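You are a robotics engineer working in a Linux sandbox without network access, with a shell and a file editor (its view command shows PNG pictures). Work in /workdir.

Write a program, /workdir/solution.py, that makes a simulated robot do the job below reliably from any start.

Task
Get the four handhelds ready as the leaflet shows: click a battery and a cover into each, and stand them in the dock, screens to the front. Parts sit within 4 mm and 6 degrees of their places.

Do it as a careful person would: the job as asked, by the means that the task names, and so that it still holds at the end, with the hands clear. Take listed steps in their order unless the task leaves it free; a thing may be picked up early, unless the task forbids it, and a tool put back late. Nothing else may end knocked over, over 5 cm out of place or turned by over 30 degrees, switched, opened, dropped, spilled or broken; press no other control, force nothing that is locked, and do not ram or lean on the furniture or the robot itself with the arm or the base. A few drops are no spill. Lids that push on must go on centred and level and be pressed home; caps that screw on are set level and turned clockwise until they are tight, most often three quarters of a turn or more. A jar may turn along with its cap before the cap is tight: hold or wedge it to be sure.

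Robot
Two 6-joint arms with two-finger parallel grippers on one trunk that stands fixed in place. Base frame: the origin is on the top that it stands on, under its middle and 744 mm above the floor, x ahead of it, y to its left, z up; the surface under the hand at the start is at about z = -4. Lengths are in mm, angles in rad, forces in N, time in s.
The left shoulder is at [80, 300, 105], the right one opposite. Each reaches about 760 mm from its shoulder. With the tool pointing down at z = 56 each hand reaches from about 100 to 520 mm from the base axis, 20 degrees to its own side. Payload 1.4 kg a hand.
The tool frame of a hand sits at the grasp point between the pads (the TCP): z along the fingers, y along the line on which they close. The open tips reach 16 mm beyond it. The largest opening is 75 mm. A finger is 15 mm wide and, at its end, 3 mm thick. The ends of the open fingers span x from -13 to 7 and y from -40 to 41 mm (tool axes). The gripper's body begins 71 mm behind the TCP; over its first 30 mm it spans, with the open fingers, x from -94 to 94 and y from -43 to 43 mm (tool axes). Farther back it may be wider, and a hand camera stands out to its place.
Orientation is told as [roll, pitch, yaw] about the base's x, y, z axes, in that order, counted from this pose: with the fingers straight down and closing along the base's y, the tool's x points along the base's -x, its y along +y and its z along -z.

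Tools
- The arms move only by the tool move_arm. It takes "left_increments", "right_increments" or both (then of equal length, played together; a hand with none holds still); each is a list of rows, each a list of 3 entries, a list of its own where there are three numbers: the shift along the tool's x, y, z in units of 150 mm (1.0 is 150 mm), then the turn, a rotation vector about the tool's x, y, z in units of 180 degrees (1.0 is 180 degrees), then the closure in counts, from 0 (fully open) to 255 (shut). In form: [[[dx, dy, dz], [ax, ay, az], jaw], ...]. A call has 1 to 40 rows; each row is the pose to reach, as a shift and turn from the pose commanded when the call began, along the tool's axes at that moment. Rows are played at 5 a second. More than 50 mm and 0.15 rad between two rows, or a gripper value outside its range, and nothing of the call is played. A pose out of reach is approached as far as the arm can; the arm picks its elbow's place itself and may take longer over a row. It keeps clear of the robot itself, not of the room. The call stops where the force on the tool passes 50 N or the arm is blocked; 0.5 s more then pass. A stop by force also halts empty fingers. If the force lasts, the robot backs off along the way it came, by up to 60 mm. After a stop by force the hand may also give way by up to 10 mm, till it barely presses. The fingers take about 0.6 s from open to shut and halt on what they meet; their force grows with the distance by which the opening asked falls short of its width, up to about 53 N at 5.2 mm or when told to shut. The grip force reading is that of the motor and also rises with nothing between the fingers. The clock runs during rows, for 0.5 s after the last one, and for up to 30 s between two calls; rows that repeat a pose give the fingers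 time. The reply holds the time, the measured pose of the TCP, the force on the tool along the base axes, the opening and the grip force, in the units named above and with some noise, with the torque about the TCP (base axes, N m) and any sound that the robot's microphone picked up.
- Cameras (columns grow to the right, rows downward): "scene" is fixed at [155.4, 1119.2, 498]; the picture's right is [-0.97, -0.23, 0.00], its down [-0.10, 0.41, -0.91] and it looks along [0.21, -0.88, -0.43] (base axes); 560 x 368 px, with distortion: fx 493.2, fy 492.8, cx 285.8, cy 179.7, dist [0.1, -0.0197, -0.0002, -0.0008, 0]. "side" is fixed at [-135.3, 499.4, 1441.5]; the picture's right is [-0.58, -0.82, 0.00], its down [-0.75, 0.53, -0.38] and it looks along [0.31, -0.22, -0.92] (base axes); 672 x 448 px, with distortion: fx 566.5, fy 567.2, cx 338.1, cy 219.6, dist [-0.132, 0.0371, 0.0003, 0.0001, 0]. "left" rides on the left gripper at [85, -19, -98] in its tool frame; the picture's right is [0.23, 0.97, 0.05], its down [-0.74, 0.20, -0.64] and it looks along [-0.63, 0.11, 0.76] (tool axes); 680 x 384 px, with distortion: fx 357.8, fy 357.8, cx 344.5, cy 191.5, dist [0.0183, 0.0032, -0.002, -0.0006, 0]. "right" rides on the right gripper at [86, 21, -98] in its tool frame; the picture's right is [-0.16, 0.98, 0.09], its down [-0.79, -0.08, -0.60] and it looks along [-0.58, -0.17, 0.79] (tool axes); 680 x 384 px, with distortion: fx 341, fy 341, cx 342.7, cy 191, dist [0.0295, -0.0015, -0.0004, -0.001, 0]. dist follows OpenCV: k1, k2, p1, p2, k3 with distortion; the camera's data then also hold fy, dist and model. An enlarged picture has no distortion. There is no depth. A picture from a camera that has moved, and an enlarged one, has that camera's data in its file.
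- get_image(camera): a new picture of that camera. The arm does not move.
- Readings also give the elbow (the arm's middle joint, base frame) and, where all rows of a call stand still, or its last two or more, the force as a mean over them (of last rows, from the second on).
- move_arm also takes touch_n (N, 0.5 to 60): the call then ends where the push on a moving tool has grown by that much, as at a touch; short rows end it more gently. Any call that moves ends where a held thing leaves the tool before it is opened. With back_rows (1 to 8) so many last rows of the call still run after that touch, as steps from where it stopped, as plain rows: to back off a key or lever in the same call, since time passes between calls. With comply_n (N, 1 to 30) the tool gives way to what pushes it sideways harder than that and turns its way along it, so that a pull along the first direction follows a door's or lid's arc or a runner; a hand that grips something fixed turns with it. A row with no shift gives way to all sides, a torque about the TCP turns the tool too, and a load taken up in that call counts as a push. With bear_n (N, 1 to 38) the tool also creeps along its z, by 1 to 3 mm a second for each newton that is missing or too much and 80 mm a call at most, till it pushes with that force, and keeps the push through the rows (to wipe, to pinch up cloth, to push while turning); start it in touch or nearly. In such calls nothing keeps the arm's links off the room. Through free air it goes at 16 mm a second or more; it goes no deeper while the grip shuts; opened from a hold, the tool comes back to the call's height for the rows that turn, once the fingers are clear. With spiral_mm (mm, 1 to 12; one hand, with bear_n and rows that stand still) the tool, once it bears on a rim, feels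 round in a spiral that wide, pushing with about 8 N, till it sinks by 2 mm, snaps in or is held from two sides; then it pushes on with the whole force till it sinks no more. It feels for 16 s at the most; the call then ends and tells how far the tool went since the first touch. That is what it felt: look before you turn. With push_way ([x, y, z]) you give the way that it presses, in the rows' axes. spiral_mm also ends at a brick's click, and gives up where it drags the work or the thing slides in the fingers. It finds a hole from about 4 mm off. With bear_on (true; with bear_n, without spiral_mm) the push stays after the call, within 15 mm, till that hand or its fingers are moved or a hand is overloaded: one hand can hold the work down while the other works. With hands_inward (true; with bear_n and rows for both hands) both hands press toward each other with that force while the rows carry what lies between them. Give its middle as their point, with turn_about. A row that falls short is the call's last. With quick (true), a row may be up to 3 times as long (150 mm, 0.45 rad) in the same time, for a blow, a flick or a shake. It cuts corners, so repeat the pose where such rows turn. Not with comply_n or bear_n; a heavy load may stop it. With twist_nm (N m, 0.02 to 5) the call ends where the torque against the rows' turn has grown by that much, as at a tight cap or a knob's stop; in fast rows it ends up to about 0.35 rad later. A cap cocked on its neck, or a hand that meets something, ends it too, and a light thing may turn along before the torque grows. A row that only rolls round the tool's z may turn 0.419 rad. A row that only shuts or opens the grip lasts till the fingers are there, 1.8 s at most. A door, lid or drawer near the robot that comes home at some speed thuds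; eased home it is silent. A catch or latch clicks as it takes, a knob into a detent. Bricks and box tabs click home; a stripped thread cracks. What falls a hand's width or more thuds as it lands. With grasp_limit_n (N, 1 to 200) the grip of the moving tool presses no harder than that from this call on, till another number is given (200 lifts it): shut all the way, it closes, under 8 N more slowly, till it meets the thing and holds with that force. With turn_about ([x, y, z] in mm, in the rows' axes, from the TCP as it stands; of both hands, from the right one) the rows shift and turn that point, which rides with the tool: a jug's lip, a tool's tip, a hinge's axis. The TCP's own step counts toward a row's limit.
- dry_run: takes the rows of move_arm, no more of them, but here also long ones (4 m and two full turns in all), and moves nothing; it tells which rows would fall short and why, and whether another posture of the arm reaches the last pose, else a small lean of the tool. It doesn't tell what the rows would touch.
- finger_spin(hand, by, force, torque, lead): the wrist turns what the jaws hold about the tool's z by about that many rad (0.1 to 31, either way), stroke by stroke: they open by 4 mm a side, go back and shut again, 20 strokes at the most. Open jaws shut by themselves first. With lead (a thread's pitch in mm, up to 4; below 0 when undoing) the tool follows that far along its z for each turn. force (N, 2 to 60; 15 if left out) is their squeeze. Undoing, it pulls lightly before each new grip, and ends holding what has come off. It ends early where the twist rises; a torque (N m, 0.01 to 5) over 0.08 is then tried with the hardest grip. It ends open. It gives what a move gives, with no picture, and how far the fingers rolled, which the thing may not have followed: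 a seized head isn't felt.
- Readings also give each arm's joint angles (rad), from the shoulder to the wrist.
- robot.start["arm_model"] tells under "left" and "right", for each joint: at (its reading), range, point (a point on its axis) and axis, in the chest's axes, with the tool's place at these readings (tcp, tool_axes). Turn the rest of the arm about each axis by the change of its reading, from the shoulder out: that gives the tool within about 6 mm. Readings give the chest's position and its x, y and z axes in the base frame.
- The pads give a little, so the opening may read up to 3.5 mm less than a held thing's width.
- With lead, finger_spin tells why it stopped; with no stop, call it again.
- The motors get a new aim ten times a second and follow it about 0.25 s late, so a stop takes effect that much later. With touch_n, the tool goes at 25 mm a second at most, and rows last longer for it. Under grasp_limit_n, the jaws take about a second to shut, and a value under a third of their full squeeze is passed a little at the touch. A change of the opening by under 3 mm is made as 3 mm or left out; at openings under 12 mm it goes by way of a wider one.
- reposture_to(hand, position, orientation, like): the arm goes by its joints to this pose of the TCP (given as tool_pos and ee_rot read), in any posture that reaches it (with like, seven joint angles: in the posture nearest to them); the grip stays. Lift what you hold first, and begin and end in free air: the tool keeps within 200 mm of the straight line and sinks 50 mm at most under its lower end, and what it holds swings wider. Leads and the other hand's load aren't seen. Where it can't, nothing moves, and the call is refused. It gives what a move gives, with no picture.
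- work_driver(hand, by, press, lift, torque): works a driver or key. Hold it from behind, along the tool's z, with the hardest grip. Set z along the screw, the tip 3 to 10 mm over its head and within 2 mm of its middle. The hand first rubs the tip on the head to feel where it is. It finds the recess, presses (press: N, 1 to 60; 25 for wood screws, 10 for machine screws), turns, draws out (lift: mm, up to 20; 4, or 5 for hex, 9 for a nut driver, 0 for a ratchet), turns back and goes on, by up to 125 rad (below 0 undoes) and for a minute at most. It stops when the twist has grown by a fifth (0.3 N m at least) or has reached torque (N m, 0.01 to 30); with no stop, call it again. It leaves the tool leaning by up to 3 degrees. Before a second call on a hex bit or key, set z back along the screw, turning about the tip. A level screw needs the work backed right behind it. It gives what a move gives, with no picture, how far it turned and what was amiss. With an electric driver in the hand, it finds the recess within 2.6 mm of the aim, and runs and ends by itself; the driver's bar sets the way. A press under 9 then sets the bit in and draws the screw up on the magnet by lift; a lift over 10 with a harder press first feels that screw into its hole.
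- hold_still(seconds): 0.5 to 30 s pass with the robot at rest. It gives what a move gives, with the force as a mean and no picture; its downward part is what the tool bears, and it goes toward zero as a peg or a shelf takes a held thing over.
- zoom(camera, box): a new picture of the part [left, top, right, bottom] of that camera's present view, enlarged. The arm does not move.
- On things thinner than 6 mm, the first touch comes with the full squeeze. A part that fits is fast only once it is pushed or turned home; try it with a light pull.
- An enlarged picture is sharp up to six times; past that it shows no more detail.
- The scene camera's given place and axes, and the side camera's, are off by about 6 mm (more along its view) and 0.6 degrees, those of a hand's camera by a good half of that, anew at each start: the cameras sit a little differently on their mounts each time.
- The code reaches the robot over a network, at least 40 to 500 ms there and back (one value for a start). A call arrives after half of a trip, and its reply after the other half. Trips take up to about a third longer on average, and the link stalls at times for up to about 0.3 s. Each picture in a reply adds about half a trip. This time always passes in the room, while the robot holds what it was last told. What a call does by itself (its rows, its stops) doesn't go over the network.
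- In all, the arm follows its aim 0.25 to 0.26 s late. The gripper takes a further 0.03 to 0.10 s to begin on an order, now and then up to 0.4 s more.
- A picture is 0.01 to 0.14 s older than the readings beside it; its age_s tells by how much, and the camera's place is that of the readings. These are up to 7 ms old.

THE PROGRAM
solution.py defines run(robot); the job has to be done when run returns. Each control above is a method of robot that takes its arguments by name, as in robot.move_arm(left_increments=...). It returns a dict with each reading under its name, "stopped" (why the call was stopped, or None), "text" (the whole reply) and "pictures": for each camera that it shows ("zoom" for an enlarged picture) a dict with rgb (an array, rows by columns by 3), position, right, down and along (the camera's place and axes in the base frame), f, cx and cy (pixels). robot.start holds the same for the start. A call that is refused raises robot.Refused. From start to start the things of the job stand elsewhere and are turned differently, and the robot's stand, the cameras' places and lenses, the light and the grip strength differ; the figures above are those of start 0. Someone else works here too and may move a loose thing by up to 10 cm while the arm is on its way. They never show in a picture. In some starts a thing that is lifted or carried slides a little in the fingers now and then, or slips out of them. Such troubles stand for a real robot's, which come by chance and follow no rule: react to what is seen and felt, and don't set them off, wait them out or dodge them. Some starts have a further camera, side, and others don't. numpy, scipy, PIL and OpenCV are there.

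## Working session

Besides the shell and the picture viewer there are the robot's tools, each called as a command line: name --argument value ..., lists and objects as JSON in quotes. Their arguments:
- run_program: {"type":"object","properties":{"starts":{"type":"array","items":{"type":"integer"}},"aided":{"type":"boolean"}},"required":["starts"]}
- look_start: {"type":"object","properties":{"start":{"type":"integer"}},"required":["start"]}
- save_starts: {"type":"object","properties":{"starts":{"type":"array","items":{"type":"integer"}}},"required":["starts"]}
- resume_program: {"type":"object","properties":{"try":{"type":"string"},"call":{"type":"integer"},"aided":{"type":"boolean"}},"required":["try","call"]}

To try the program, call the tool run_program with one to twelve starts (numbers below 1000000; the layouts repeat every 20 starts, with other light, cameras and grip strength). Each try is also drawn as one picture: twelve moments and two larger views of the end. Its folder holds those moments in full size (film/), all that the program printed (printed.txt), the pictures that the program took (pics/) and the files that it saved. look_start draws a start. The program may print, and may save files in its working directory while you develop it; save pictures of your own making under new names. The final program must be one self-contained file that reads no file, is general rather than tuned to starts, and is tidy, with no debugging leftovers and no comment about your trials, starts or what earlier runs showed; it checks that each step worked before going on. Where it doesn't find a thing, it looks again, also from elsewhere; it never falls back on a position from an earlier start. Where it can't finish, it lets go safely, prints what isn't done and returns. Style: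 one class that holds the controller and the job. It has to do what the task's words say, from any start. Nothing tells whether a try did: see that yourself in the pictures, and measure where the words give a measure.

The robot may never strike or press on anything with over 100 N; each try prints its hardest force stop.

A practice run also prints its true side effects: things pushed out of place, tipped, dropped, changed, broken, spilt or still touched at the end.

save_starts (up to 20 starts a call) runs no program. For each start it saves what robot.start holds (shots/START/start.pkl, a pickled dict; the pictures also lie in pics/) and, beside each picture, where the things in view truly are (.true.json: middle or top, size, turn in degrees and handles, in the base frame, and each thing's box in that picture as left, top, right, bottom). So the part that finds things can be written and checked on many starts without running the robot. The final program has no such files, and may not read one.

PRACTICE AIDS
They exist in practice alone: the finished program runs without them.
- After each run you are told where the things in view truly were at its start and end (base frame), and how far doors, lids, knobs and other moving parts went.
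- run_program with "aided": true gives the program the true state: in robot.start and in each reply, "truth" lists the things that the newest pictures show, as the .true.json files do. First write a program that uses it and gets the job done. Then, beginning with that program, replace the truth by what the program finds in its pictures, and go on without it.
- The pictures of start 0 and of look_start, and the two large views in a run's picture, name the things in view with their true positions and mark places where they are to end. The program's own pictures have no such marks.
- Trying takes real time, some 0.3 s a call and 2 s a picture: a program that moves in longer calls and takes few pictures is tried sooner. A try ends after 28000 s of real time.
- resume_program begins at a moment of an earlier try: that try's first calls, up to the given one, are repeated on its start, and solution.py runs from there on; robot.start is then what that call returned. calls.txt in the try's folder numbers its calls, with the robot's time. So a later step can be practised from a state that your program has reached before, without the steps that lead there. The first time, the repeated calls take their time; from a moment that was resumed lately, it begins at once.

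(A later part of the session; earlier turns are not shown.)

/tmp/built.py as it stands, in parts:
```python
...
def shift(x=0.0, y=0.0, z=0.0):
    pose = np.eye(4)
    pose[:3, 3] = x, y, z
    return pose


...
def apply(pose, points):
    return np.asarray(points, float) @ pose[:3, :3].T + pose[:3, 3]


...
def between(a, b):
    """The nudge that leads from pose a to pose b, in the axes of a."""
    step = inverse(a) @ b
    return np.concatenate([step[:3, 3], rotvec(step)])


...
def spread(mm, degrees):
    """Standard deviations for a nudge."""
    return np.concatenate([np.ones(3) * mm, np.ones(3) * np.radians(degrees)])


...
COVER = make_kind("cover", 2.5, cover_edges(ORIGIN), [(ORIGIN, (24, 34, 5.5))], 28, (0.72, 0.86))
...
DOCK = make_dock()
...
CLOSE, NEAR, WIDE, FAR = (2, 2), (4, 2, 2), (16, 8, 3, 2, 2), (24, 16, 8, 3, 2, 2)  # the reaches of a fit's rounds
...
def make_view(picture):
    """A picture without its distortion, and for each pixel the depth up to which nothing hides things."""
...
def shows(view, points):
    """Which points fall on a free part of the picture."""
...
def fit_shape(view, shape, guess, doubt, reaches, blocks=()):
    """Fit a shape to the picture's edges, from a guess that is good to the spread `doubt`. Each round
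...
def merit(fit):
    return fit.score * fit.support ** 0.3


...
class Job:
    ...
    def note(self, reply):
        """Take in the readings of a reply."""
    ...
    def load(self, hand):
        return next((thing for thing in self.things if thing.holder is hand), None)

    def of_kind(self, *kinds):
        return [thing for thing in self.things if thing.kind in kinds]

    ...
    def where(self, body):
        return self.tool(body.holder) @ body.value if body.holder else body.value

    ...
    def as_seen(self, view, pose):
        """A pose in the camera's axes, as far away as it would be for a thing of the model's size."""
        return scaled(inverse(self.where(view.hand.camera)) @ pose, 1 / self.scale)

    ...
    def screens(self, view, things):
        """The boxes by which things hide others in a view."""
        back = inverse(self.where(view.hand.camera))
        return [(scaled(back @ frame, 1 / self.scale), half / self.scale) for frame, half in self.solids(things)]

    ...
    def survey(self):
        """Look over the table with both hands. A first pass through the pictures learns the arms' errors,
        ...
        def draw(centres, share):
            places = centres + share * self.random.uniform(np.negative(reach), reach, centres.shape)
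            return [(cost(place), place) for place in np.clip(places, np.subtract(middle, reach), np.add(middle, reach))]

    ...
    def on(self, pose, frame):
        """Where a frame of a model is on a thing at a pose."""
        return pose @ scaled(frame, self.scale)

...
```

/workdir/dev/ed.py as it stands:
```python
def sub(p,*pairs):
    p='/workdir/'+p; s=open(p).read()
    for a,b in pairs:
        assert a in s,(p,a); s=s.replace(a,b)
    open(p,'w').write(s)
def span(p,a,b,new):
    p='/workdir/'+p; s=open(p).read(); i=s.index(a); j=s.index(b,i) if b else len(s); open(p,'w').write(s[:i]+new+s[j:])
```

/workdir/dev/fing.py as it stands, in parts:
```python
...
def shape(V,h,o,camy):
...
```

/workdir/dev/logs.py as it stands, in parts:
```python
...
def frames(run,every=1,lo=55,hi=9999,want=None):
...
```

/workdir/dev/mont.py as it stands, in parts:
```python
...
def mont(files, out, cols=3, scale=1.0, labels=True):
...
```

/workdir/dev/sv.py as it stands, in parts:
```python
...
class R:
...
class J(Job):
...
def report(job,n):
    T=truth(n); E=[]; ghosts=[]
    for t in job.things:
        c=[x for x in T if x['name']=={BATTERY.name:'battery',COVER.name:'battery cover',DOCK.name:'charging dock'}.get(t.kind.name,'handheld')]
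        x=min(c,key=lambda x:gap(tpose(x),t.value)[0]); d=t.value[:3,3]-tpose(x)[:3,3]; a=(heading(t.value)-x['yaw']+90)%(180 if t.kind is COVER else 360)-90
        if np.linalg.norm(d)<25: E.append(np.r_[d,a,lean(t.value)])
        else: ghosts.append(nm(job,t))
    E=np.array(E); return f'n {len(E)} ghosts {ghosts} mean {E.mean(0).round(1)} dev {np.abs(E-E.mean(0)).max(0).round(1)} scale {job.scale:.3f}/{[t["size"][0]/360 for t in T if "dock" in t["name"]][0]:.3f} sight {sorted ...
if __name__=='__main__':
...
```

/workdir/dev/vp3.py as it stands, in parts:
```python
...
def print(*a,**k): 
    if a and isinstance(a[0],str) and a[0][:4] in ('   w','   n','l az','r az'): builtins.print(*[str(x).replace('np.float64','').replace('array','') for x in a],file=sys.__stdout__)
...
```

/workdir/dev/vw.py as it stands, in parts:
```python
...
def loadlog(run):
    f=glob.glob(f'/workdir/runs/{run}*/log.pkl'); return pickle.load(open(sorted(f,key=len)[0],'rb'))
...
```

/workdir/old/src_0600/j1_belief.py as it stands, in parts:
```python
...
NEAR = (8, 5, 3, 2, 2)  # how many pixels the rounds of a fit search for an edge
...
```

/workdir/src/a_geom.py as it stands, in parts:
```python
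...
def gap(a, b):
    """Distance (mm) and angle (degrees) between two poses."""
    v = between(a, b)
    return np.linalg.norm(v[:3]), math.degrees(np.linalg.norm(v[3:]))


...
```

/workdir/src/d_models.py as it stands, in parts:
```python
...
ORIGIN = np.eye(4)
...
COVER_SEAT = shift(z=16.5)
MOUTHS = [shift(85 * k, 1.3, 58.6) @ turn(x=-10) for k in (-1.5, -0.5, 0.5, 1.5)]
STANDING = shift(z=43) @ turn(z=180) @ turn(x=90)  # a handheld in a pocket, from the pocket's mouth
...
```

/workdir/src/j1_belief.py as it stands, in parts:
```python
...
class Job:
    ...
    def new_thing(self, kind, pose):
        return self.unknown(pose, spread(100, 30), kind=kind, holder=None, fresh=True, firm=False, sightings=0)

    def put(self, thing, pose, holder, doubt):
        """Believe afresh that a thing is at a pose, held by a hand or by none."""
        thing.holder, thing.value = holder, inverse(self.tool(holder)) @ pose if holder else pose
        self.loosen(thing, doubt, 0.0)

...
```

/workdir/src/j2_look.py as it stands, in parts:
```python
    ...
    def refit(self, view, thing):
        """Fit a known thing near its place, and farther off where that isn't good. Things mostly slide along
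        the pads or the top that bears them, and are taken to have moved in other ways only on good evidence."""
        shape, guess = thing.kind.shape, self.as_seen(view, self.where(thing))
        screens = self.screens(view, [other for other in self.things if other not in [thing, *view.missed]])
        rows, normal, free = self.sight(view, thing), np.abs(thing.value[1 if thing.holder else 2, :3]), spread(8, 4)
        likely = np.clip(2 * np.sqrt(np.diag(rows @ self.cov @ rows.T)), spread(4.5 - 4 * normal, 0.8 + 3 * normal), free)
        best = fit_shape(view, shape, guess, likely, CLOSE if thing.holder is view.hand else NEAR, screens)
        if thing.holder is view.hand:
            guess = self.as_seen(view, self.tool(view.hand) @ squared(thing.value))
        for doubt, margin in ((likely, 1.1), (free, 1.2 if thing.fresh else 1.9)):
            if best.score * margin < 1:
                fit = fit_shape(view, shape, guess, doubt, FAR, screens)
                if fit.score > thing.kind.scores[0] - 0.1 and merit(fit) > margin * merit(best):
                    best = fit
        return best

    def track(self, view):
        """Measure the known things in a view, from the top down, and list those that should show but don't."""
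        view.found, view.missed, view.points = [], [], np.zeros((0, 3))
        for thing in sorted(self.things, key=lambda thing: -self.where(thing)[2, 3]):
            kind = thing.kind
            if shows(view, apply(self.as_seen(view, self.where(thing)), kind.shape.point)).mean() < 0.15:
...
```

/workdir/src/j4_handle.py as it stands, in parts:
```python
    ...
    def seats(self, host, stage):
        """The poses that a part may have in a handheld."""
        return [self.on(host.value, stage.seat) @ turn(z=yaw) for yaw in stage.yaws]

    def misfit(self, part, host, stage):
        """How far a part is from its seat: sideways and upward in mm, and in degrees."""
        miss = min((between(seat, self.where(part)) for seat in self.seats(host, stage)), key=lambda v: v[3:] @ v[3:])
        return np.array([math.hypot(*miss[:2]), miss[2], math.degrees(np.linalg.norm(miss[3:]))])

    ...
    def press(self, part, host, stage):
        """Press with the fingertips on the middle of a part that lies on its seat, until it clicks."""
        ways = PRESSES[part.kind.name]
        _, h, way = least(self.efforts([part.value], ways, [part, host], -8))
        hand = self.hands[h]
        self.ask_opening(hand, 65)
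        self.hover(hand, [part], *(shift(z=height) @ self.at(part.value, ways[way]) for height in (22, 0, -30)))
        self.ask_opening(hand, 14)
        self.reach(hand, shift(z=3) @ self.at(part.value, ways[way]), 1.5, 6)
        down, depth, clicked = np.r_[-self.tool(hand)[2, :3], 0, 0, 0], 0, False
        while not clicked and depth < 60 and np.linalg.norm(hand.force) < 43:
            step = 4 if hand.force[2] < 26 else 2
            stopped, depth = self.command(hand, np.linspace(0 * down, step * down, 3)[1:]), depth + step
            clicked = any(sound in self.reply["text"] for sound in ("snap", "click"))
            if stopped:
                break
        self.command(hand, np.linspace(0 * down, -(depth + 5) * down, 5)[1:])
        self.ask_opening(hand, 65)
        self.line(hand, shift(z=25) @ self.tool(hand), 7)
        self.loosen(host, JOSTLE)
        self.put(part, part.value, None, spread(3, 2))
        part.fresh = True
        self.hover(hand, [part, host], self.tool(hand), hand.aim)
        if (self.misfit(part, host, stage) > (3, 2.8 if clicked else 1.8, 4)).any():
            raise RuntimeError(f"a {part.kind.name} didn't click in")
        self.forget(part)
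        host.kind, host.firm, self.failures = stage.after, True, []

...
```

```bash
cd /workdir/dev && export OMP_NUM_THREADS=1 OPENBLAS_NUM_THREADS=1 && cat > cut.py <<'E'
import pickle,glob,os,sys
for f in sorted(glob.glob('/workdir/runs/*/log.pkl')):
    n=os.path.basename(os.path.dirname(f))
    if not n.startswith(tuple(sys.argv[1:])) or os.path.exists(f'/workdir/surveys/{n}.pkl'): continue
    st,log=pickle.load(open(f,'rb'))
    idx=[i for i,l in enumerate(log) if l[0]=='get_image']
    if len(idx)<18: continue
    pickle.dump((st,[(a,b,c,None) for a,b,c,_ in log[:idx[17]+1]]),open(f'/workdir/surveys/{n}.pkl','wb'))
E
python cut.py 020 022 023 025; ls ../surveys | wc -l; (python sv.py 025_start66 +v > /tmp/a.txt & python sv.py 025_start69 +v > /tmp/b.txt; wait); grep -h "d\[" /tmp/a.txt | cut -c1-200; echo; grep -n "d\[" /tmp/b.txt | cut -c1-200
```

```text
43
l 5 missed new d[374, 137, 3] 1.8s
l 2 missed d[374, 137, 6] new bbat[269, 418, 17] bbat[177, 352, 17] 1.1s
r 0 missed new d[378, 136, 5] 0.7s
l 5 missed new d[379, 138, 6] 1.9s
l 2 missed d[380, 137, 7] new bbat[274, 417, 18] bbat[182, 351, 18] 1.0s
r 0 missed new d[381, 137, 6] 0.7s
025_start66 48s n 12 ghosts ['d[379, 137, 6]'] mean [-12.2   0.2   8.1   0.3   0.1] dev [2.3 0.7 0.4 0.4 0.1] scale 0.993/0.994 sight [2, 2, 3, 3, 5, 5, 6, 6, 7, 7, 7, 8, 8]

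1:l 0 missed new d[469, 136, 2] hobat[283, 206, 17] hobat[303, 94, 17] hobat[311, 19, 17] bbat[318, 404, 13] bbat[312, 340, 13] 2.1s
19:l 0 missed new d[472, 128, -1] hobat[282, 205, 14] hobat[300, 89, 14] hobat[306, 12, 14] bbat[324, 408, 10] bbat[317, 342, 10] 2.3s
37:025_start69 47s n 12 ghosts ['d[474, 128, -1]'] mean [11.4 -0.4  1.8 -0.2  0.1] dev [0.8 0.7 0.4 0.5 0.1] scale 0.993/0.994 sight [2, 4, 5, 5, 5, 6, 6, 7, 7, 9, 9, 10, 11]
```

```bash
cd /workdir/dev && export OMP_NUM_THREADS=1 OPENBLAS_NUM_THREADS=1 && cat > dk3.py <<'E'
from sv import *
def views_of(a):
    st,log=pickle.load(open(f'/workdir/surveys/{a}.pkl','rb')); job=J(R(st,log)); V=[]
    ph=job.photograph
    def p(h): V.append(ph(h)); return V[-1]
    job.photograph=p; job.survey(); return job,V
for a in sys.argv[1:]:
    job,V=views_of(a); (d,)=job.of_kind(DOCK); print(a,d.value[:3,3].round()); ims=[]
    for i,v in enumerate(V):
        job.note(v.reply); row=[]
        for x in (-85,0,85):
            g=job.as_seen(v,job.on(d.value,shift(x))); sc=job.screens(v,[t for t in job.things if t is not d])
            f=fit_shape(v,DOCK.shape,g,spread(6,2),WIDE,sc); row.append(f)
        if max(f.amount for f in row)>30:
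            print(i,v.hand.name[0],*['%.2f/%3.0f'%(f.score,f.amount) for f in row])
            if len(ims)<6 and row[1].score>0.55: ims.append(draw(v,[(DOCK.shape,row[1].pose,str(i))],1))
    cv2.imwrite(f'/tmp/dk_{a}.png',np.vstack([np.hstack((ims+[ims[0]*0]*6)[k:k+2]) for k in (0,2)]))
E
(python dk3.py 025_start66 > /tmp/a.txt & python dk3.py 025_start69 > /tmp/b.txt; wait); cat /tmp/a.txt /tmp/b.txt
```

```text
025_start66 [379. 137.   6.]
0 l 0.38/238 0.48/166 0.73/116
1 l 0.83/ 79 0.82/ 80 0.85/ 85
2 l 0.60/204 0.72/185 0.89/150
3 l 0.63/208 0.63/272 0.74/355
4 l 0.68/103 0.63/190 0.65/244
5 l 0.52/278 0.58/330 0.74/285
6 l 0.14/190 0.10/119 1.00/ 28
7 l 0.18/127 0.22/ 91 0.97/ 39
8 l 0.23/150 0.31/159 0.82/ 90
9 r 1.00/  5 0.66/ 23 0.86/ 85
10 r 0.91/ 10 0.49/ 20 0.87/ 78
11 r 0.95/ 36 0.79/100 0.93/164
12 r 0.71/ 77 0.67/156 0.74/234
13 r 0.68/122 0.73/186 0.77/254
14 r 0.29/ 14 0.59/ 53 0.65/108
025_start69 [474. 128.  -1.]
0 l 0.56/170 0.76/129 0.84/120
1 l 0.81/124 0.89/131 0.91/132
2 l 0.63/102 0.87/122 0.92/120
3 l 0.40/256 0.50/275 0.82/271
4 l 0.52/187 0.59/238 0.84/246
5 l 0.51/204 0.53/235 0.81/183
6 l 0.14/ 86 0.06/ 71 1.00/ 16
7 l 0.13/ 49 0.07/ 46 1.00/ 13
8 l 0.43/130 0.46/120 0.93/ 79
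9 r 0.00/  0 0.61/ 28 0.83/ 81
10 r 0.75/  4 0.50/ 25 0.90/ 90
11 r 0.51/ 16 0.81/ 75 0.93/130
12 r 0.77/ 91 0.70/170 0.76/237
13 r 0.60/163 0.69/220 0.82/268
14 r 0.43/ 12 0.62/ 43 0.76/ 86
```

View /tmp/dk_025_start69.png

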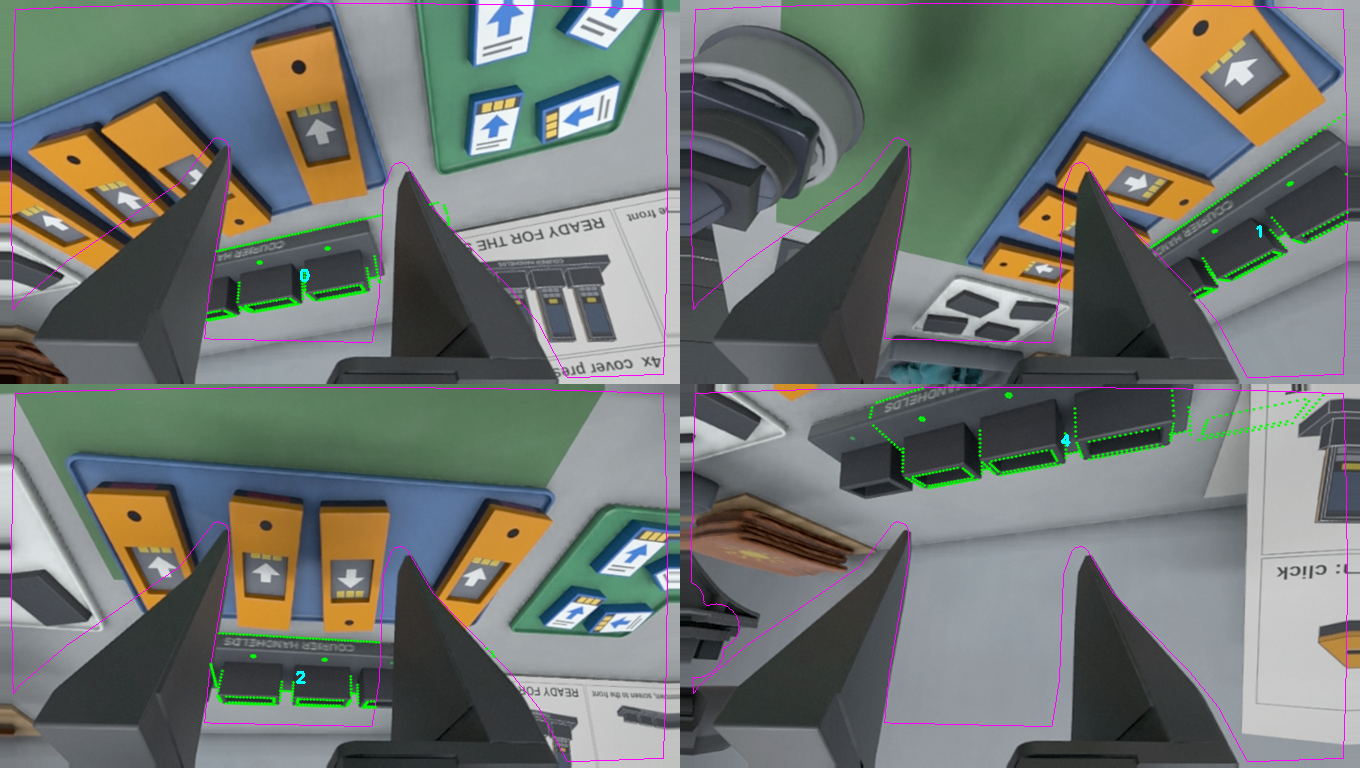

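```bash
cd /workdir/dev && export OMP_NUM_THREADS=1 OPENBLAS_NUM_THREADS=1 && cp -r ../src ../old/src_1005 && python - <<'E'
from ed import *
sub('src/j2_look.py',
('''                    best = fit
        return best
''','''                    best = fit
        return self.recount(view, thing, best, screens) if thing.kind is DOCK else best

    def recount(self, view, dock, fit, screens):
        """The dock looks much the same one pocket along: believe it there when the views so far speak for that."""
        steps = ORIGIN, shift(PITCH), shift(-PITCH)
        fits = [fit] + [fit_shape(view, DOCK.shape, fit.pose @ step, spread(2, 1), NEAR, screens) for step in steps[1:]]
        evidence = np.array([fit.support - 0.45 * fit.amount for fit in fits])
        dock.leads = np.maximum(dock.leads + evidence - evidence[0], -200)
        best = (dock.leads - (0, 10, 10)).argmax()
        if best:
            self.put(dock, self.on(dock.value, steps[best]), None, spread(10, 3))
            dock.leads = 0
        return fits[best]
'''))
sub('src/d_models.py',
('''MOUTHS = [shift(85 * k, 1.3, 58.6)''','''PITCH = 85
MOUTHS = [shift(PITCH * k, 1.3, 58.6)'''))
sub('src/j1_belief.py',('firm=False, sightings=0)','firm=False, sightings=0, leads=0)'))
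sub('dev/sv.py',("sight {sorted(t.sightings for t in job.things)}'","sight {sorted(t.sightings for t in job.things)[:3]} leads {job.of_kind(DOCK)[0].leads}'"))
E
L=$(ls ../surveys/*.pkl | xargs -n1 basename | sed 's/.pkl//' | grep -v "^01[45]"); A=$(echo "$L" | awk 'NR%2'); B=$(echo "$L" | awk 'NR%2==0'); (python sv.py $(echo $A | tr ' ' '\n' | tac) > /tmp/a.txt 2>&1 & python sv.py $(echo $B| tr ' ' '\n' | tac) > /tmp/b.txt 2>&1 &) ; sleep 300; cut -c1-190 /tmp/a.txt /tmp/b.txt
```

```text
(no output)
```

```bash
cd /workdir/dev && cat logs.py fr.py rf.py vw.py | head -80; grep -n "^#2[56][0-9]\|#26[0-9]\|#27[0-9]\|Setback" ../runs/025_start61/trace.txt | cut -c1-160 | head -30
```

```text
# iterate over logged pictures with the belief restored
from vw import *
class _R:
    def get_image(s,camera): return s.r
def frames(run,every=1,lo=55,hi=9999,want=None):
    st,log=loadlog(run); r=_R(); r.start=st; job=Job(r); ids=[i for i,l in enumerate(log) if l[0]=='get_image' and lo<=i+1<=hi]
    for i in ids[::every]:
        n,kw,r.r,snap=log[i]; sn=pickle.loads(snap)
        if want and not want(sn,kw['camera']): continue
        job.note(next(l[2] for l in log[i::-1] if l[0] not in ('get_image','dry_run')))
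        for u,v in zip(job.unknowns[:12],sn['values']): u.value=v
        job.unknowns=job.unknowns[:12]; m=job.unknowns[-1].slot.stop; job.cov=np.zeros((m,m)); job.calibrated=True
        for h in job.hands: job.loosen(h.play,[PLAY]*6)
        H={h.name:h for h in job.hands}
        job.things=[job.unknown(inverse(job.tool(H[h]))@P if h else P,spread(.5,.2),kind=K[k],holder=H.get(h),held=h,fresh=False,firm=False,sightings=1) for j,(k,P,h) in enumerate(sn['things'])]
        v=job.photograph(job.hands[kw['camera']=='right']); v.missed=[]; v.truth=r.r.get('truth'); yield i+1,job,v
# fr.py run kind lo hi : refit with the current code
from logs import *
for i,job,v in frames(sys.argv[1],1,int(sys.argv[3]),int(sys.argv[4])):
    for t in job.things:
        if sys.argv[2] in t.kind.name and (sys.argv[2]==t.kind.name or ' ' in sys.argv[2]):
            g=job.as_seen(v,job.where(t)); f=job.refit(v,t)
            if f.amount>10: print(i,v.hand.name[0],t.held or '',t.value[:2,3].round(),'score %.2f amount %.0f shows %.2f'%(f.score,f.amount,shows(v,apply(g,t.kind.shape.point)).mean()),(between(g,f.pose)*[1,1,1,57,57,57]).round(1),(np.sqrt(np.diag(f.noise))*[1,1,1,57,57,57]).round(1))
# compare refit with the free fit on all logged frames
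from logs import *
for run in sys.argv[1:]:
    n=0; t1=t2=0
    for i,job,v in frames(run,1):
        for t in job.things:
            g=job.as_seen(v,job.where(t))
            if t.holder is v.hand or shows(v,apply(g,t.kind.shape.point)).mean()<.15: continue
            t0=time.time(); f=job.refit(v,t); t1+=time.time()-t0
            sc=job.screens(v,[o for o in job.things if o is not t]); t0=time.time()
            o=fit_shape(v,t.kind.shape,g,spread(8,4),NEAR,sc)
            if o.score<.9:
                p=fit_shape(v,t.kind.shape,g,spread(8,4),FAR,sc)
                if p.score>t.kind.scores[0]-.1 and merit(p)>merit(o): o=p
            t2+=time.time()-t0; n+=1
            S=lambda f:(f.support-5)/max(f.amount,1); th=t.kind.scores[0]-.1
            if max(f.amount,o.amount)>t.kind.support and (S(f)>th)!=(S(o)>th): print(run,i,t.kind.name[-7:],t.held or '','new %.2f old %.2f amt %.0f'%(f.score,o.score,f.amount),np.round(gap(g,f.pose),1),np.round(gap(g,o.pose),1))
    print(run,n,'time %.0f %.0f'%(t1,t2))
# vw.py run idx... : pictures with the belief before each
from lib import *
K={k.name:k for k in (BATTERY,COVER,EMPTY,LOADED,CLOSED,DOCK)}; K['empty handheld']=EMPTY
def loadlog(run):
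    f=glob.glob(f'/workdir/runs/{run}*/log.pkl'); return pickle.load(open(sorted(f,key=len)[0],'rb'))
if __name__=='__main__':
    st,log=loadlog(sys.argv[1]); ims=[]; ids=[i for i,l in enumerate(log) if l[0]=='get_image']
    a=[x for x in sys.argv[2:] if x[0]!='+']; raw='+raw' in sys.argv
    for i in a:
        i=int(i); i=ids[i] if i<0 else max(j for j in ids if j<i)
        n,kw,r,snap=log[i]; sn=pickle.loads(snap); v=make_view(r['pictures'][kw['camera']])
        o=draw(v,[] if raw else [(K[k].shape,scaled(inverse(sn['cams'][kw['camera']])@P,1/sn['scale'])) for k,P,h in sn['things']]); cv2.putText(o,f'{i+1} {kw["camera"]}',(5,25),0,.9,(0,0,255),2); ims.append(o)
    mont(ims,'/workdir/dev/m1.png',2 if len(ims)>1 else 1,0.55 if len(ims)>1 else 1)
30:#260 t381 PRESS cove[279, 242, 28] battH[279, 241, 12] 
31:   #266 l F [-1.1 -0.7 10.9] z 48.5 op 15.6 heard: snap
32:Setback: a cover is no longer at its place.
34:#269 t394 PICK L cove[273, 247, 43] g(-90,0,y5)
35:   #272 discover coveH[279, 242, 12] lean 0 score 1.00
36:   #279 missed cove[273, 247, 44]
37:Setback: a cover is no longer at its place.
```

```bash
cd /workdir/dev && export OMP_NUM_THREADS=1 OPENBLAS_NUM_THREADS=1 && sed -i 's/firm=False,sightings=1)/firm=False,sightings=1,leads=0)/' logs.py && grep -n -B3 -A3 "didn't click" ../runs/025_start60/trace.txt | cut -c1-150; cat > t1.py <<'E'
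from logs import *
ims=[]
for run,a,b in (('025_start61',267,270),('025_start60',0,0)):
  if not a: continue
  for i,job,v in frames(run,1,a,b):
    for t in job.of_kind(COVER):
        g=job.as_seen(v,job.where(t))
        if shows(v,apply(g,t.kind.shape.point)).mean()<.3: continue
        sc=job.screens(v,[o for o in job.things if o is not t])
        for d,r in ((spread(6,4),NEAR),(spread(6,4),FAR),(spread(8,4),FAR)):
            f=fit_shape(v,COVER.shape,g,d,r,sc); print(i,t.value[:3,3],'%.2f %.0f'%(f.score,f.amount),(between(g,f.pose)*[1,1,1,57,57,57]).round(1))
            ims.append(draw(v,[(COVER.shape,f.pose,'',sc)])[:600,350:1050])
cv2.imwrite('m1.png',np.hstack(ims[:3]))
E
python t1.py; cut -c1-190 /tmp/a.txt /tmp/b.txt
```

```text
47-#362 t512 PRESS cove[272, -75, 35] battH[272, -76, 13] 
48-   #370 r F [ 0.4 -1.6  7. ] z 51.7 op 14.0 heard: snap
49-   misfit [1.11 3.44 3.2 ]
50:Setback: a cover didn't click in.
51-   misfit [1.11 3.44 3.2 ]
52-#373 t528 PRESS cove[270, -76, 33] battH[271, -76, 14] 
53-   #386 r F [ 1.7  3.2 17.4] z 51.0 op 13.5
269 [278.74 241.14  28.37] 0.73 88 [ 0.3  0.2 -1.4  0.2 -0.7 -0.2]
269 [278.74 241.14  28.37] 0.76 99 [ 5.5 -1.5 13.9 -0.2  1.9  0. ]
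269 [278.74 241.14  28.37] 0.76 99 [ 5.6 -1.5 14.1 -0.2  1.8  0. ]
```

View /workdir/dev/m1.png

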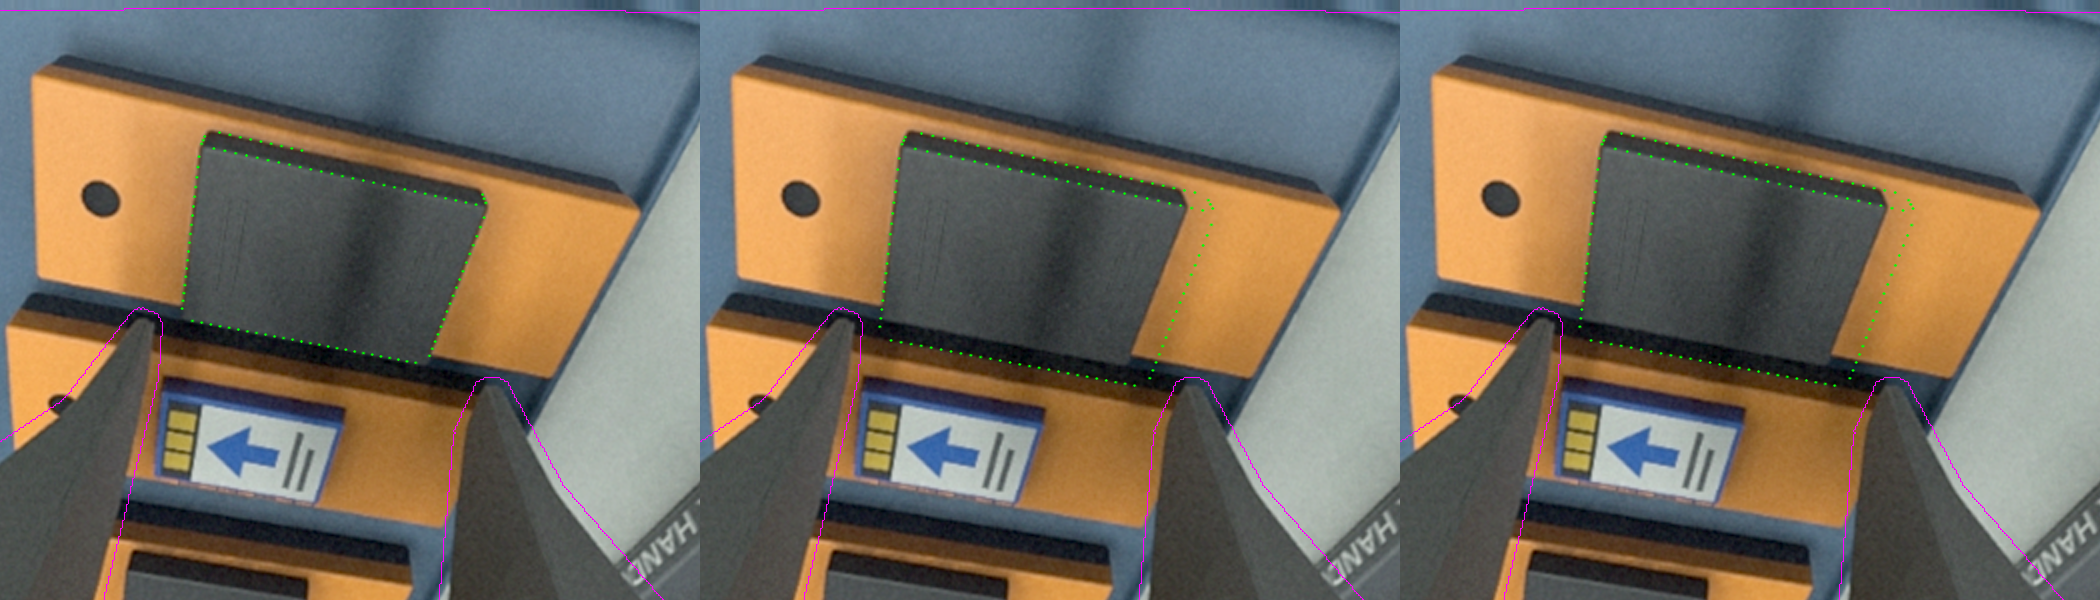

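```bash
cd /workdir/dev && python - <<'E'
from ed import *
sub('src/j2_look.py',
('''                if fit.score > thing.kind.scores[0] - 0.1 and merit(fit) > margin * merit(best):''',
'''                rise = np.abs(between(guess, fit.pose)[:3]) @ normal
                if fit.score > thing.kind.scores[0] - 0.1 and merit(fit) > (margin + rise / 50) * merit(best):'''))
sub('src/j4_handle.py',
('''    def misfit(self, part, host, stage):
        """How far a part is from its seat: sideways and upward in mm, and in degrees."""
        miss = min((between(seat, self.where(part)) for seat in self.seats(host, stage)), key=lambda v: v[3:] @ v[3:])
''','''    def nearest_seat(self, part, host, stage):
        return min(self.seats(host, stage), key=lambda seat: gap(seat, self.where(part))[1])

    def misfit(self, part, host, stage):
        """How far a part is from its seat: sideways and upward in mm, and in degrees."""
        miss = between(self.nearest_seat(part, host, stage), self.where(part))
'''),
('''        self.put(part, part.value, None, spread(3, 2))''','''        self.put(part, self.nearest_seat(part, host, stage) if clicked else part.value, None, spread(2, 2))'''))
E
cat ../src/a_geom.py ../src/c_shape.py; sleep 200; cut -c1-190 /tmp/a.txt /tmp/b.txt
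```

```text
"""Click a battery and a cover into each of four handhelds and stand them in their dock.

The hand cameras fit edge models of the things to their pictures. One Kalman filter takes all
these fits, and so learns where the things are and how far each arm truly is from its readings.
"""
import contextlib
import itertools
import math
from types import SimpleNamespace

import cv2
import numpy as np
from scipy import fft, linalg, ndimage
from scipy.optimize import linear_sum_assignment
from scipy.spatial import ConvexHull
from scipy.spatial.distance import cdist
from scipy.spatial.transform import Rotation

EYE = np.eye(3)
DOWN = np.diag([-1.0, 1.0, -1.0, 1.0])  # the tool pointing down, closing along y


# ---------------------------------------------------------------- poses (4 x 4, mm)

def shift(x=0.0, y=0.0, z=0.0):
    pose = np.eye(4)
    pose[:3, 3] = x, y, z
    return pose


def turn(x=0.0, y=0.0, z=0.0):
    """The turn by a rotation vector in degrees."""
    return nudge((0.0, 0.0, 0.0, math.radians(x), math.radians(y), math.radians(z)))


def nudge(v):
    """The pose of a shift (mm) and a rotation vector (rad)."""
    pose = np.eye(4)
    pose[:3, :3] = cv2.Rodrigues(np.array(v[3:6], float))[0]
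    pose[:3, 3] = v[:3]
    return pose


def lying(x, y, z, yaw):
    return shift(x, y, z) @ turn(z=yaw)


def inverse(pose):
    out = np.eye(4)
    out[:3, :3] = pose[:3, :3].T
    out[:3, 3] = -pose[:3, :3].T @ pose[:3, 3]
    return out


def scaled(pose, factor):
    out = pose.copy()
    out[:3, 3] *= factor
    return out


def apply(pose, points):
    return np.asarray(points, float) @ pose[:3, :3].T + pose[:3, 3]


def rotvec(m):
    v = 0.5 * np.array([m[2, 1] - m[1, 2], m[0, 2] - m[2, 0], m[1, 0] - m[0, 1]])
    sine, cosine = math.sqrt(v @ v), 0.5 * (m[0, 0] + m[1, 1] + m[2, 2] - 1)
    if cosine < -0.9:
        return Rotation.from_matrix(m[:3, :3]).as_rotvec()
    return v if sine < 1e-9 else v * (math.atan2(sine, cosine) / sine)


def between(a, b):
    """The nudge that leads from pose a to pose b, in the axes of a."""
    step = inverse(a) @ b
    return np.concatenate([step[:3, 3], rotvec(step)])


def gap(a, b):
    """Distance (mm) and angle (degrees) between two poses."""
    v = between(a, b)
    return np.linalg.norm(v[:3]), math.degrees(np.linalg.norm(v[3:]))


def heading(pose):
    return math.degrees(math.atan2(pose[1, 0], pose[0, 0]))


def lean(pose):
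    return math.degrees(math.acos(np.clip(pose[2, 2], -1, 1)))


def adjoint(pose):
    """The matrix that takes a nudge of a pose to the same motion about the outer frame."""
    out = np.kron(np.eye(2), pose[:3, :3])
    out[:3, 3:] = np.cross(pose[:3, 3], pose[:3, :3].T).T
    return out


def spread(mm, degrees):
    """Standard deviations for a nudge."""
    return np.concatenate([np.ones(3) * mm, np.ones(3) * np.radians(degrees)])


# ---------------------------------------------------------------- shapes

# Tints, as shares of red, green, blue and saturation: what grows towards the inside of an edge.
LIGHT = np.array([0.33, 0.34, 0.33, 0.0])
ORANGE = np.array([1.0, -0.4, -0.6, 0.0])
BLUE = np.array([-0.4, -0.6, 1.0, 0.0])
GOLD = np.array([0.5, 0.5, 0.0, 0.0])
GREEN = np.array([-0.5, 1.0, -0.2, 0.0])
SLATE = np.array([-0.15, -0.2, -0.2, -0.8])


def rectangle(x0, x1, y0, y1):
    return [(x0, y0), (x1, y0), (x1, y1), (x0, y1)]


def disc(x, y, radius, corners=10):
    return [(x + radius * math.cos(a), y + radius * math.sin(a))
            for a in np.linspace(0, 2 * np.pi, corners, endpoint=False)]


def arrow(tail, neck, tip, shaft, barb):
    return [(-shaft, tail), (shaft, tail), (shaft, neck), (barb, neck), (0, tip), (-barb, neck), (-shaft, neck)]


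def edge(a, b, face, flank, tint, rounding=0.0, weight=1.0, crease=0.0):
    """An edge between two faces. It counts by `weight` as an outline or as a printed line (no
    flank), and by `crease` where both faces show."""
    return np.r_[a, b, face, flank, tint, rounding, weight, crease]


def printed(frame, polygon, tint, weight=1.0, sides=None):
    """The edges of a polygon that is printed, anticlockwise, on the xy plane of a frame."""
    corners = apply(frame, [(x, y, 0) for x, y in polygon])
    return [edge(corners[i], corners[(i + 1) % len(corners)], frame[:3, 2], np.zeros(3), tint, weight=weight)
            for i in sides or range(len(corners))]


def box(frame, half, tint, rounding, top=1.0, upright=1.0, bottom=1.0, crease=0.0):
    """The edges of a box, with a weight for those at its top, sides and bottom."""
    half, rot, edges = np.array(half, float), frame[:3, :3], []
    for along, first, second in ((0, 2, 1), (1, 2, 0), (2, 0, 1)):
        for s, t in itertools.product((1, -1), repeat=2):
            weight = upright if along == 2 else top if s > 0 else bottom
            middle, reach = (s * EYE[first] + t * EYE[second]) * half, EYE[along] * (half - rounding)
            edges.append(edge(apply(frame, middle - reach), apply(frame, middle + reach), s * rot[:, first],
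                              t * rot[:, second], tint, rounding, weight, crease * (along != 2 and s > 0)))
    return [line for line in edges if line[-2:].any()]


def make_shape(step, edges, blocks=()):
    """Points along the edges of a thing, and the blocks (frame, half size) by which it hides things."""
    rows = []
    for line in edges:
        a, way = line[:3], line[3:6] - line[:3]
        length = np.linalg.norm(way)
        count = max(1, int(length / step))
        rows += [np.r_[a + way * (i + 0.8) / (count + 0.6), way / length, line[6:]] for i in range(count)]
    point, along, face, flank, tint, rest = np.split(np.array(rows), (3, 6, 9, 12, 16), axis=1)
    return SimpleNamespace(step=step, point=point, along=along, face=face, flank=flank, tint=tint,
                           rounding=rest[:, 0], weight=rest[:, 1], crease=rest[:, 2],
                           blocks=[(frame, np.array(half, float)) for frame, half in blocks])


def facing(shape, eye):
    """The edge points that an eye sees: index, place, way to the inside and weight."""
    distance = np.linalg.norm(eye - shape.point, axis=1)
    ray = (eye - shape.point) / distance[:, None]
    on_face, on_flank = (shape.face * ray).sum(1), (shape.flank * ray).sum(1)
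    flat = ~shape.flank.any(1)
    outline = ~flat & (on_face * on_flank < 0)
    weight = np.where(outline | flat & (on_face > 0.2), shape.weight,
                      shape.crease * (on_face > 0.1) * np.clip(1000 * on_flank / distance - 1, 0, 1))
    both = shape.face + shape.flank
    out = np.where(outline[:, None], np.cross(shape.along, ray), both)
    out *= (np.sign((out * both).sum(1)) / (np.linalg.norm(out, axis=1) + 1e-9))[:, None]
    inward = np.where(flat[:, None], np.cross(shape.face, shape.along),
                      np.where(outline[:, None], -out, -shape.flank))
    point = shape.point + shape.rounding[:, None] * (out - both)
    index = np.flatnonzero(weight > 0)
    index = index[~hidden(eye, point[index], shape.blocks, -0.7)]
    return index, point[index], inward[index], weight[index]


def hidden(eye, points, blocks, margin):
    """Which points lie behind one of the blocks, grown by a margin."""
    out = np.zeros(len(points), bool)
    for frame, half in blocks:
        back = inverse(frame)
        start = apply(back, eye)
        ray = apply(back, points) - start + 1e-9
        a, b = (-half - margin - start) / ray, (half + margin - start) / ray
        enter, leave = np.minimum(a, b).max(1), np.maximum(a, b).min(1)
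        out |= (enter < leave) & (enter < 1) & (leave > 0)
    return out


def make_pattern(tint, cell, yaws, layers):
    """How a face looks in one colour contrast, from polygons with their values: for each of several turns,
    the spectra of its area, its values and their squares, on a grid of about 700 mm."""
    size, spectra = fft.next_fast_len(700 // cell, real=True), []
    half = int(np.linalg.norm(layers[0][0], axis=1).max() / cell) + 1
    for yaw in yaws:
        canvas = np.zeros((8 * half + 4, 8 * half + 4, 2), np.float32)
        for polygon, value in layers:
            corners = np.array(polygon) @ turn(z=yaw)[:2, :2].T * 4 / cell + 4 * half + 1.5
            cv2.fillPoly(canvas, [np.rint(corners).astype(np.int32)], (value, 1))
        ink, area = cv2.split(cv2.resize(canvas, None, fx=0.25, fy=0.25, interpolation=cv2.INTER_AREA))
        spectra.append(fft.rfft2(np.array([area, ink, ink * ink]), (size, size)).conj())
    return SimpleNamespace(tint=tint, cell=cell, size=size, half=half, yaws=yaws, spectra=spectra)


def distances(points, frame, half):
    """How far points are from a box; below 0 inside it."""
    beyond = np.abs(apply(inverse(frame), points)) - half
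    return np.linalg.norm(np.maximum(beyond, 0), axis=-1) + np.minimum(beyond.max(-1), 0)


def inside(point, boxes):
    return any(distances(point, frame, half) < 0 for frame, half in boxes)


def apart(a, b):
    """The least distance between two sets of balls."""
    return (cdist(a[:, :3], b[:, :3]) - a[:, 3:] - b[:, 3]).min()
```

```bash
sleep 420; cut -c1-190 /tmp/a.txt /tmp/b.txt; pgrep -f sv.py | wc -l
```

```text
025_start68 50s n 13 ghosts [] mean [-4.9  2.8  4.5  0.5  0.1] dev [2.2 1.  0.5 0.7 0.1] scale 0.932/0.933 sight [3, 4, 5] leads [   0. -200. -200.]
025_start66 44s n 13 ghosts [] mean [-14.8   0.1   7.6   0.    0.1] dev [0.7 0.8 0.4 0.5 0.3] scale 0.992/0.994 sight [2, 3, 3] leads [   0. -200. -200.]
025_start64 45s n 13 ghosts [] mean [0.6 2.2 4.8 0.4 0.1] dev [2.9 1.7 0.4 0.5 0.1] scale 0.978/0.978 sight [3, 3, 5] leads [   0. -200. -200.]
025_start62 52s n 13 ghosts [] mean [6.  3.5 3.8 0.2 0.1] dev [2.2 1.5 0.5 0.7 0.2] scale 0.950/0.953 sight [2, 4, 4] leads [   0. -200. -200.]
025_start60 46s n 13 ghosts [] mean [ 7.1 -0.   4.9  0.4  0.1] dev [2.5 1.1 0.5 0.5 0.1] scale 0.976/0.978 sight [3, 4, 5] leads [   0. -200. -200.]
025_start56 52s n 13 ghosts [] mean [-4.2 -6.3  5.9 -0.6  0.1] dev [4.4 1.5 0.4 0.6 0.1] scale 0.949/0.950 sight [2, 3, 3] leads [   0.   -200.   -155.06]
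023_start58 52s n 13 ghosts [] mean [-9.7  0.4  5.1  0.   0.1] dev [0.9 0.4 0.4 0.4 0.1] scale 0.959/0.961 sight [1, 2, 2] leads [   0. -200. -200.]
023_start56 56s n 13 ghosts [] mean [-3.8 -6.6  6.7 -0.6  0.1] dev [4.5 1.5 0.4 0.5 0.1] scale 0.948/0.950 sight [2, 3, 4] leads [   0.   -200.   -159.42]
023_start53 52s n 13 ghosts [] mean [-0.1 -5.3  4.8 -0.1  0.1] dev [1.3 1.1 0.6 0.6 0.1] scale 0.979/0.983 sight [1, 2, 4] leads [   0. -200. -200.]
023_start49 49s n 13 ghosts [] mean [ 8.4  0.3  2.6 -0.1  0.1] dev [1.3 1.  0.5 0.4 0.1] scale 0.991/0.994 sight [1, 2, 3] leads [   0. -200. -200.]
023_start41 54s n 13 ghosts [] mean [-8.5 -2.   7.1 -0.2  0.1] dev [1.4 1.2 0.6 0.5 0.1] scale 0.921/0.922 sight [2, 3, 5] leads [   0.   -200.   -154.84]
022_start52 43s n 13 ghosts [] mean [-9.8  5.6  4.8  0.5  0.5] dev [3.5 1.9 0.9 0.5 4.7] scale 0.938/0.942 sight [4, 4, 4] leads [   0. -200. -200.]
022_start100 44s n 13 ghosts [] mean [4.2 1.4 3.7 0.5 0.1] dev [3.  1.1 0.5 0.4 0.1] scale 0.974/0.978 sight [3, 4, 4] leads [   0. -200. -200.]
020_start7 47s n 13 ghosts [] mean [-1.2  8.3  3.8  0.9  0.1] dev [6.7 3.4 0.4 0.4 0.1] scale 0.928/0.925 sight [2, 3, 5] leads [   0. -200. -200.]
020_start3 48s n 13 ghosts [] mean [-2.7 -4.8  6.2 -0.1  0.1] dev [0.6 1.  0.5 0.5 0.1] scale 0.976/0.978 sight [3, 4, 4] leads [   0. -200. -200.]
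020_start15 43s n 13 ghosts [] mean [ 1.7 -4.7  4.1 -0.3  0.1] dev [2.5 1.7 0.5 0.6 0.2] scale 0.942/0.944 sight [2, 3, 3] leads [   0. -200. -200.]
017_start15 43s n 13 ghosts [] mean [ 1.2 -4.5  4.3 -0.3  0.1] dev [2.5 1.5 0.5 0.5 0.2] scale 0.942/0.944 sight [2, 3, 3] leads [   0. -200. -200.]
017_start1 53s n 13 ghosts [] mean [-10.5  -2.1   5.2  -0.2   0.1] dev [1.1 0.6 0.6 0.6 0.1] scale 0.921/0.922 sight [2, 2, 5] leads [   0.   -199.63 -156.93]
025_start69 45s n 13 ghosts [] mean [13.4  0.1  2.3 -0.2  0.1] dev [0.7 1.  0.4 0.5 0.2] scale 0.992/0.994 sight [2, 4, 5] leads [   0. -200. -200.]
025_start67 47s n 13 ghosts [] mean [-0.3  6.4  4.1  0.8  0.1] dev [5.8 2.9 0.3 0.4 0.1] scale 0.926/0.925 sight [2, 4, 5] leads [   0. -200. -200.]
025_start65 47s n 13 ghosts [] mean [18.  -0.6  4.  -0.   0.1] dev [0.8 1.8 0.6 0.5 0.1] scale 0.936/0.939 sight [3, 3, 4] leads [   0. -200. -200.]
025_start63 51s n 13 ghosts [] mean [ 1.7 -5.2  3.7 -0.   0.1] dev [0.8 0.6 0.7 0.5 0.1] scale 0.976/0.978 sight [3, 4, 4] leads [   0. -200. -200.]
025_start61 54s n 13 ghosts [] mean [-6.  -2.1  6.2 -0.   0.3] dev [0.6 1.1 1.5 0.6 2.1] scale 0.920/0.922 sight [1, 3, 5] leads [   0.  -200.  -137.8]
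025_start59 47s n 13 ghosts [] mean [9.3 1.7 2.3 0.2 0.1] dev [2.6 1.1 0.3 0.6 0.1] scale 0.939/0.939 sight [3, 4, 5] leads [   0. -200. -200.]
023_start59 50s n 13 ghosts [] mean [10.   1.7  2.5  0.3  0.1] dev [3.1 0.8 0.3 0.6 0.1] scale 0.939/0.939 sight [3, 4, 5] leads [   0. -200. -200.]
023_start57 51s n 13 ghosts [] mean [10.4 10.1 -0.   0.6  0.1] dev [4.6 2.5 0.3 0.5 0.1] scale 0.941/0.942 sight [3, 3, 3] leads [   0. -200. -200.]
023_start54 45s n 13 ghosts [] mean [16.9 -5.3  0.7 -0.4  0.1] dev [2.3 1.1 0.5 0.5 0.1] scale 0.988/0.989 sight [2, 4, 5] leads [   0. -200. -200.]
023_start51 51s n 13 ghosts [] mean [-10.1  -2.    3.5  -0.3   0.1] dev [2.  0.9 0.6 0.4 0.1] scale 0.981/0.983 sight [1, 3, 5] leads [   0. -200. -200.]
023_start45 53s n 13 ghosts [] mean [12.   0.5  3.1  0.1  0.1] dev [1.1 0.9 0.5 0.5 0.1] scale 0.937/0.939 sight [3, 4, 5] leads [   0. -200. -200.]
022_start54 45s n 13 ghosts [] mean [16.6 -5.1  0.2 -0.4  0.1] dev [2.5 1.2 0.5 0.5 0.1] scale 0.988/0.989 sight [2, 4, 5] leads [   0. -200. -200.]
022_start50 48s n 13 ghosts [] mean [-1.  -2.1  4.6 -0.3  0.1] dev [2.4 0.9 0.3 0.5 0.1] scale 0.926/0.928 sight [3, 4, 5] leads [   0. -200. -200.]
020_start8 47s n 12 ghosts [] mean [-8.3  3.7  4.6  0.5  0.1] dev [2.2 1.2 0.5 0.8 0.1] scale 0.934/0.933 sight [3, 3, 5] leads [   0. -200. -200.]
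020_start6 47s n 13 ghosts [] mean [-8.3 -2.5  8.5 -0.1  0.1] dev [1.3 0.9 0.3 0.4 0.1] scale 0.993/0.994 sight [2, 3, 5] leads [   0. -200. -200.]
020_start2 48s n 13 ghosts [] mean [ 7.4  1.8  4.5 -0.1  0.1] dev [0.6 0.9 0.4 0.7 0.2] scale 0.951/0.953 sight [3, 4, 4] leads [   0. -200. -200.]
017_start6 45s n 13 ghosts [] mean [-9.3 -2.2  7.  -0.1  0.1] dev [1.3 1.  0.3 0.4 0.1] scale 0.994/0.994 sight [2, 3, 3] leads [   0. -200. -200.]
017_start13 41s n 13 ghosts [] mean [-6.8 -2.   3.3  0.2  0.1] dev [1.5 0.6 0.6 0.8 0.2] scale 0.981/0.983 sight [1, 2, 2] leads [   0. -200. -200.]
0
```

```bash
cd /workdir/dev && export OMP_NUM_THREADS=1 OPENBLAS_NUM_THREADS=1 && cat > t2.py <<'E'
from logs import *
ims=[]
for run in ('025_start66','025_start69'):
    st,log=loadlog(run); n=len(log); print(run,n,[ (t['name'],t['centre'],{k:t[k] for k in t if k in('yaw','tilt','lean')}) for t in [l[2] for l in log if l[2].get('truth')][-1]['truth'] if t['name']=='handheld'])
    ids=[i for i,l in enumerate(log) if l[0]=='get_image'][-34:]
    print(ids)
    for i in ids[:10:2]+ids[11:12]:
        v=make_view(log[i][2]['pictures'][log[i][1]['camera']]); o=draw(v,[],1); cv2.putText(o,str(i+1),(5,25),0,.9,(0,0,255),2); ims.append(o)
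mont(ims,'m1.png',3,0.8)
E
python t2.py; grep -h SEARCH ../runs/025_start6[69]/trace.txt
```

```text
025_start66 501 [('handheld', [213.0, 200.0, 13.0], {'yaw': 90.0, 'tilt': 0}), ('handheld', [211.0, 115.0, 13.0], {'yaw': 90.0, 'tilt': 0}), ('handheld', [209.0, 30.0, 13.0], {'yaw': 90.0, 'tilt': 0}), ('handheld', [409.0, 285.0, 20.0], {'yaw': 112.0, 'tilt': 180})]
[365, 367, 369, 372, 377, 380, 383, 386, 391, 396, 401, 404, 409, 414, 419, 424, 427, 432, 435, 438, 441, 445, 450, 455, 460, 463, 468, 473, 476, 481, 484, 489, 494, 498]
025_start69 512 [('handheld', [260.0, 202.0, 12.0], {'yaw': 92.0, 'tilt': 0}), ('handheld', [288.0, 88.0, 12.0], {'yaw': -80.0, 'tilt': 0}), ('handheld', [295.0, 11.0, 12.0], {'yaw': 91.0, 'tilt': 0}), ('handheld', [412.0, 260.0, 19.0], {'yaw': 101.0, 'tilt': 180})]
[382, 385, 387, 389, 392, 397, 400, 403, 406, 409, 414, 419, 424, 427, 432, 437, 440, 445, 448, 453, 458, 461, 464, 469, 474, 479, 482, 487, 492, 495, 500, 503, 506, 509]
#373 t490 SEARCH
#149 t241 SEARCH
#393 t644 SEARCH
```

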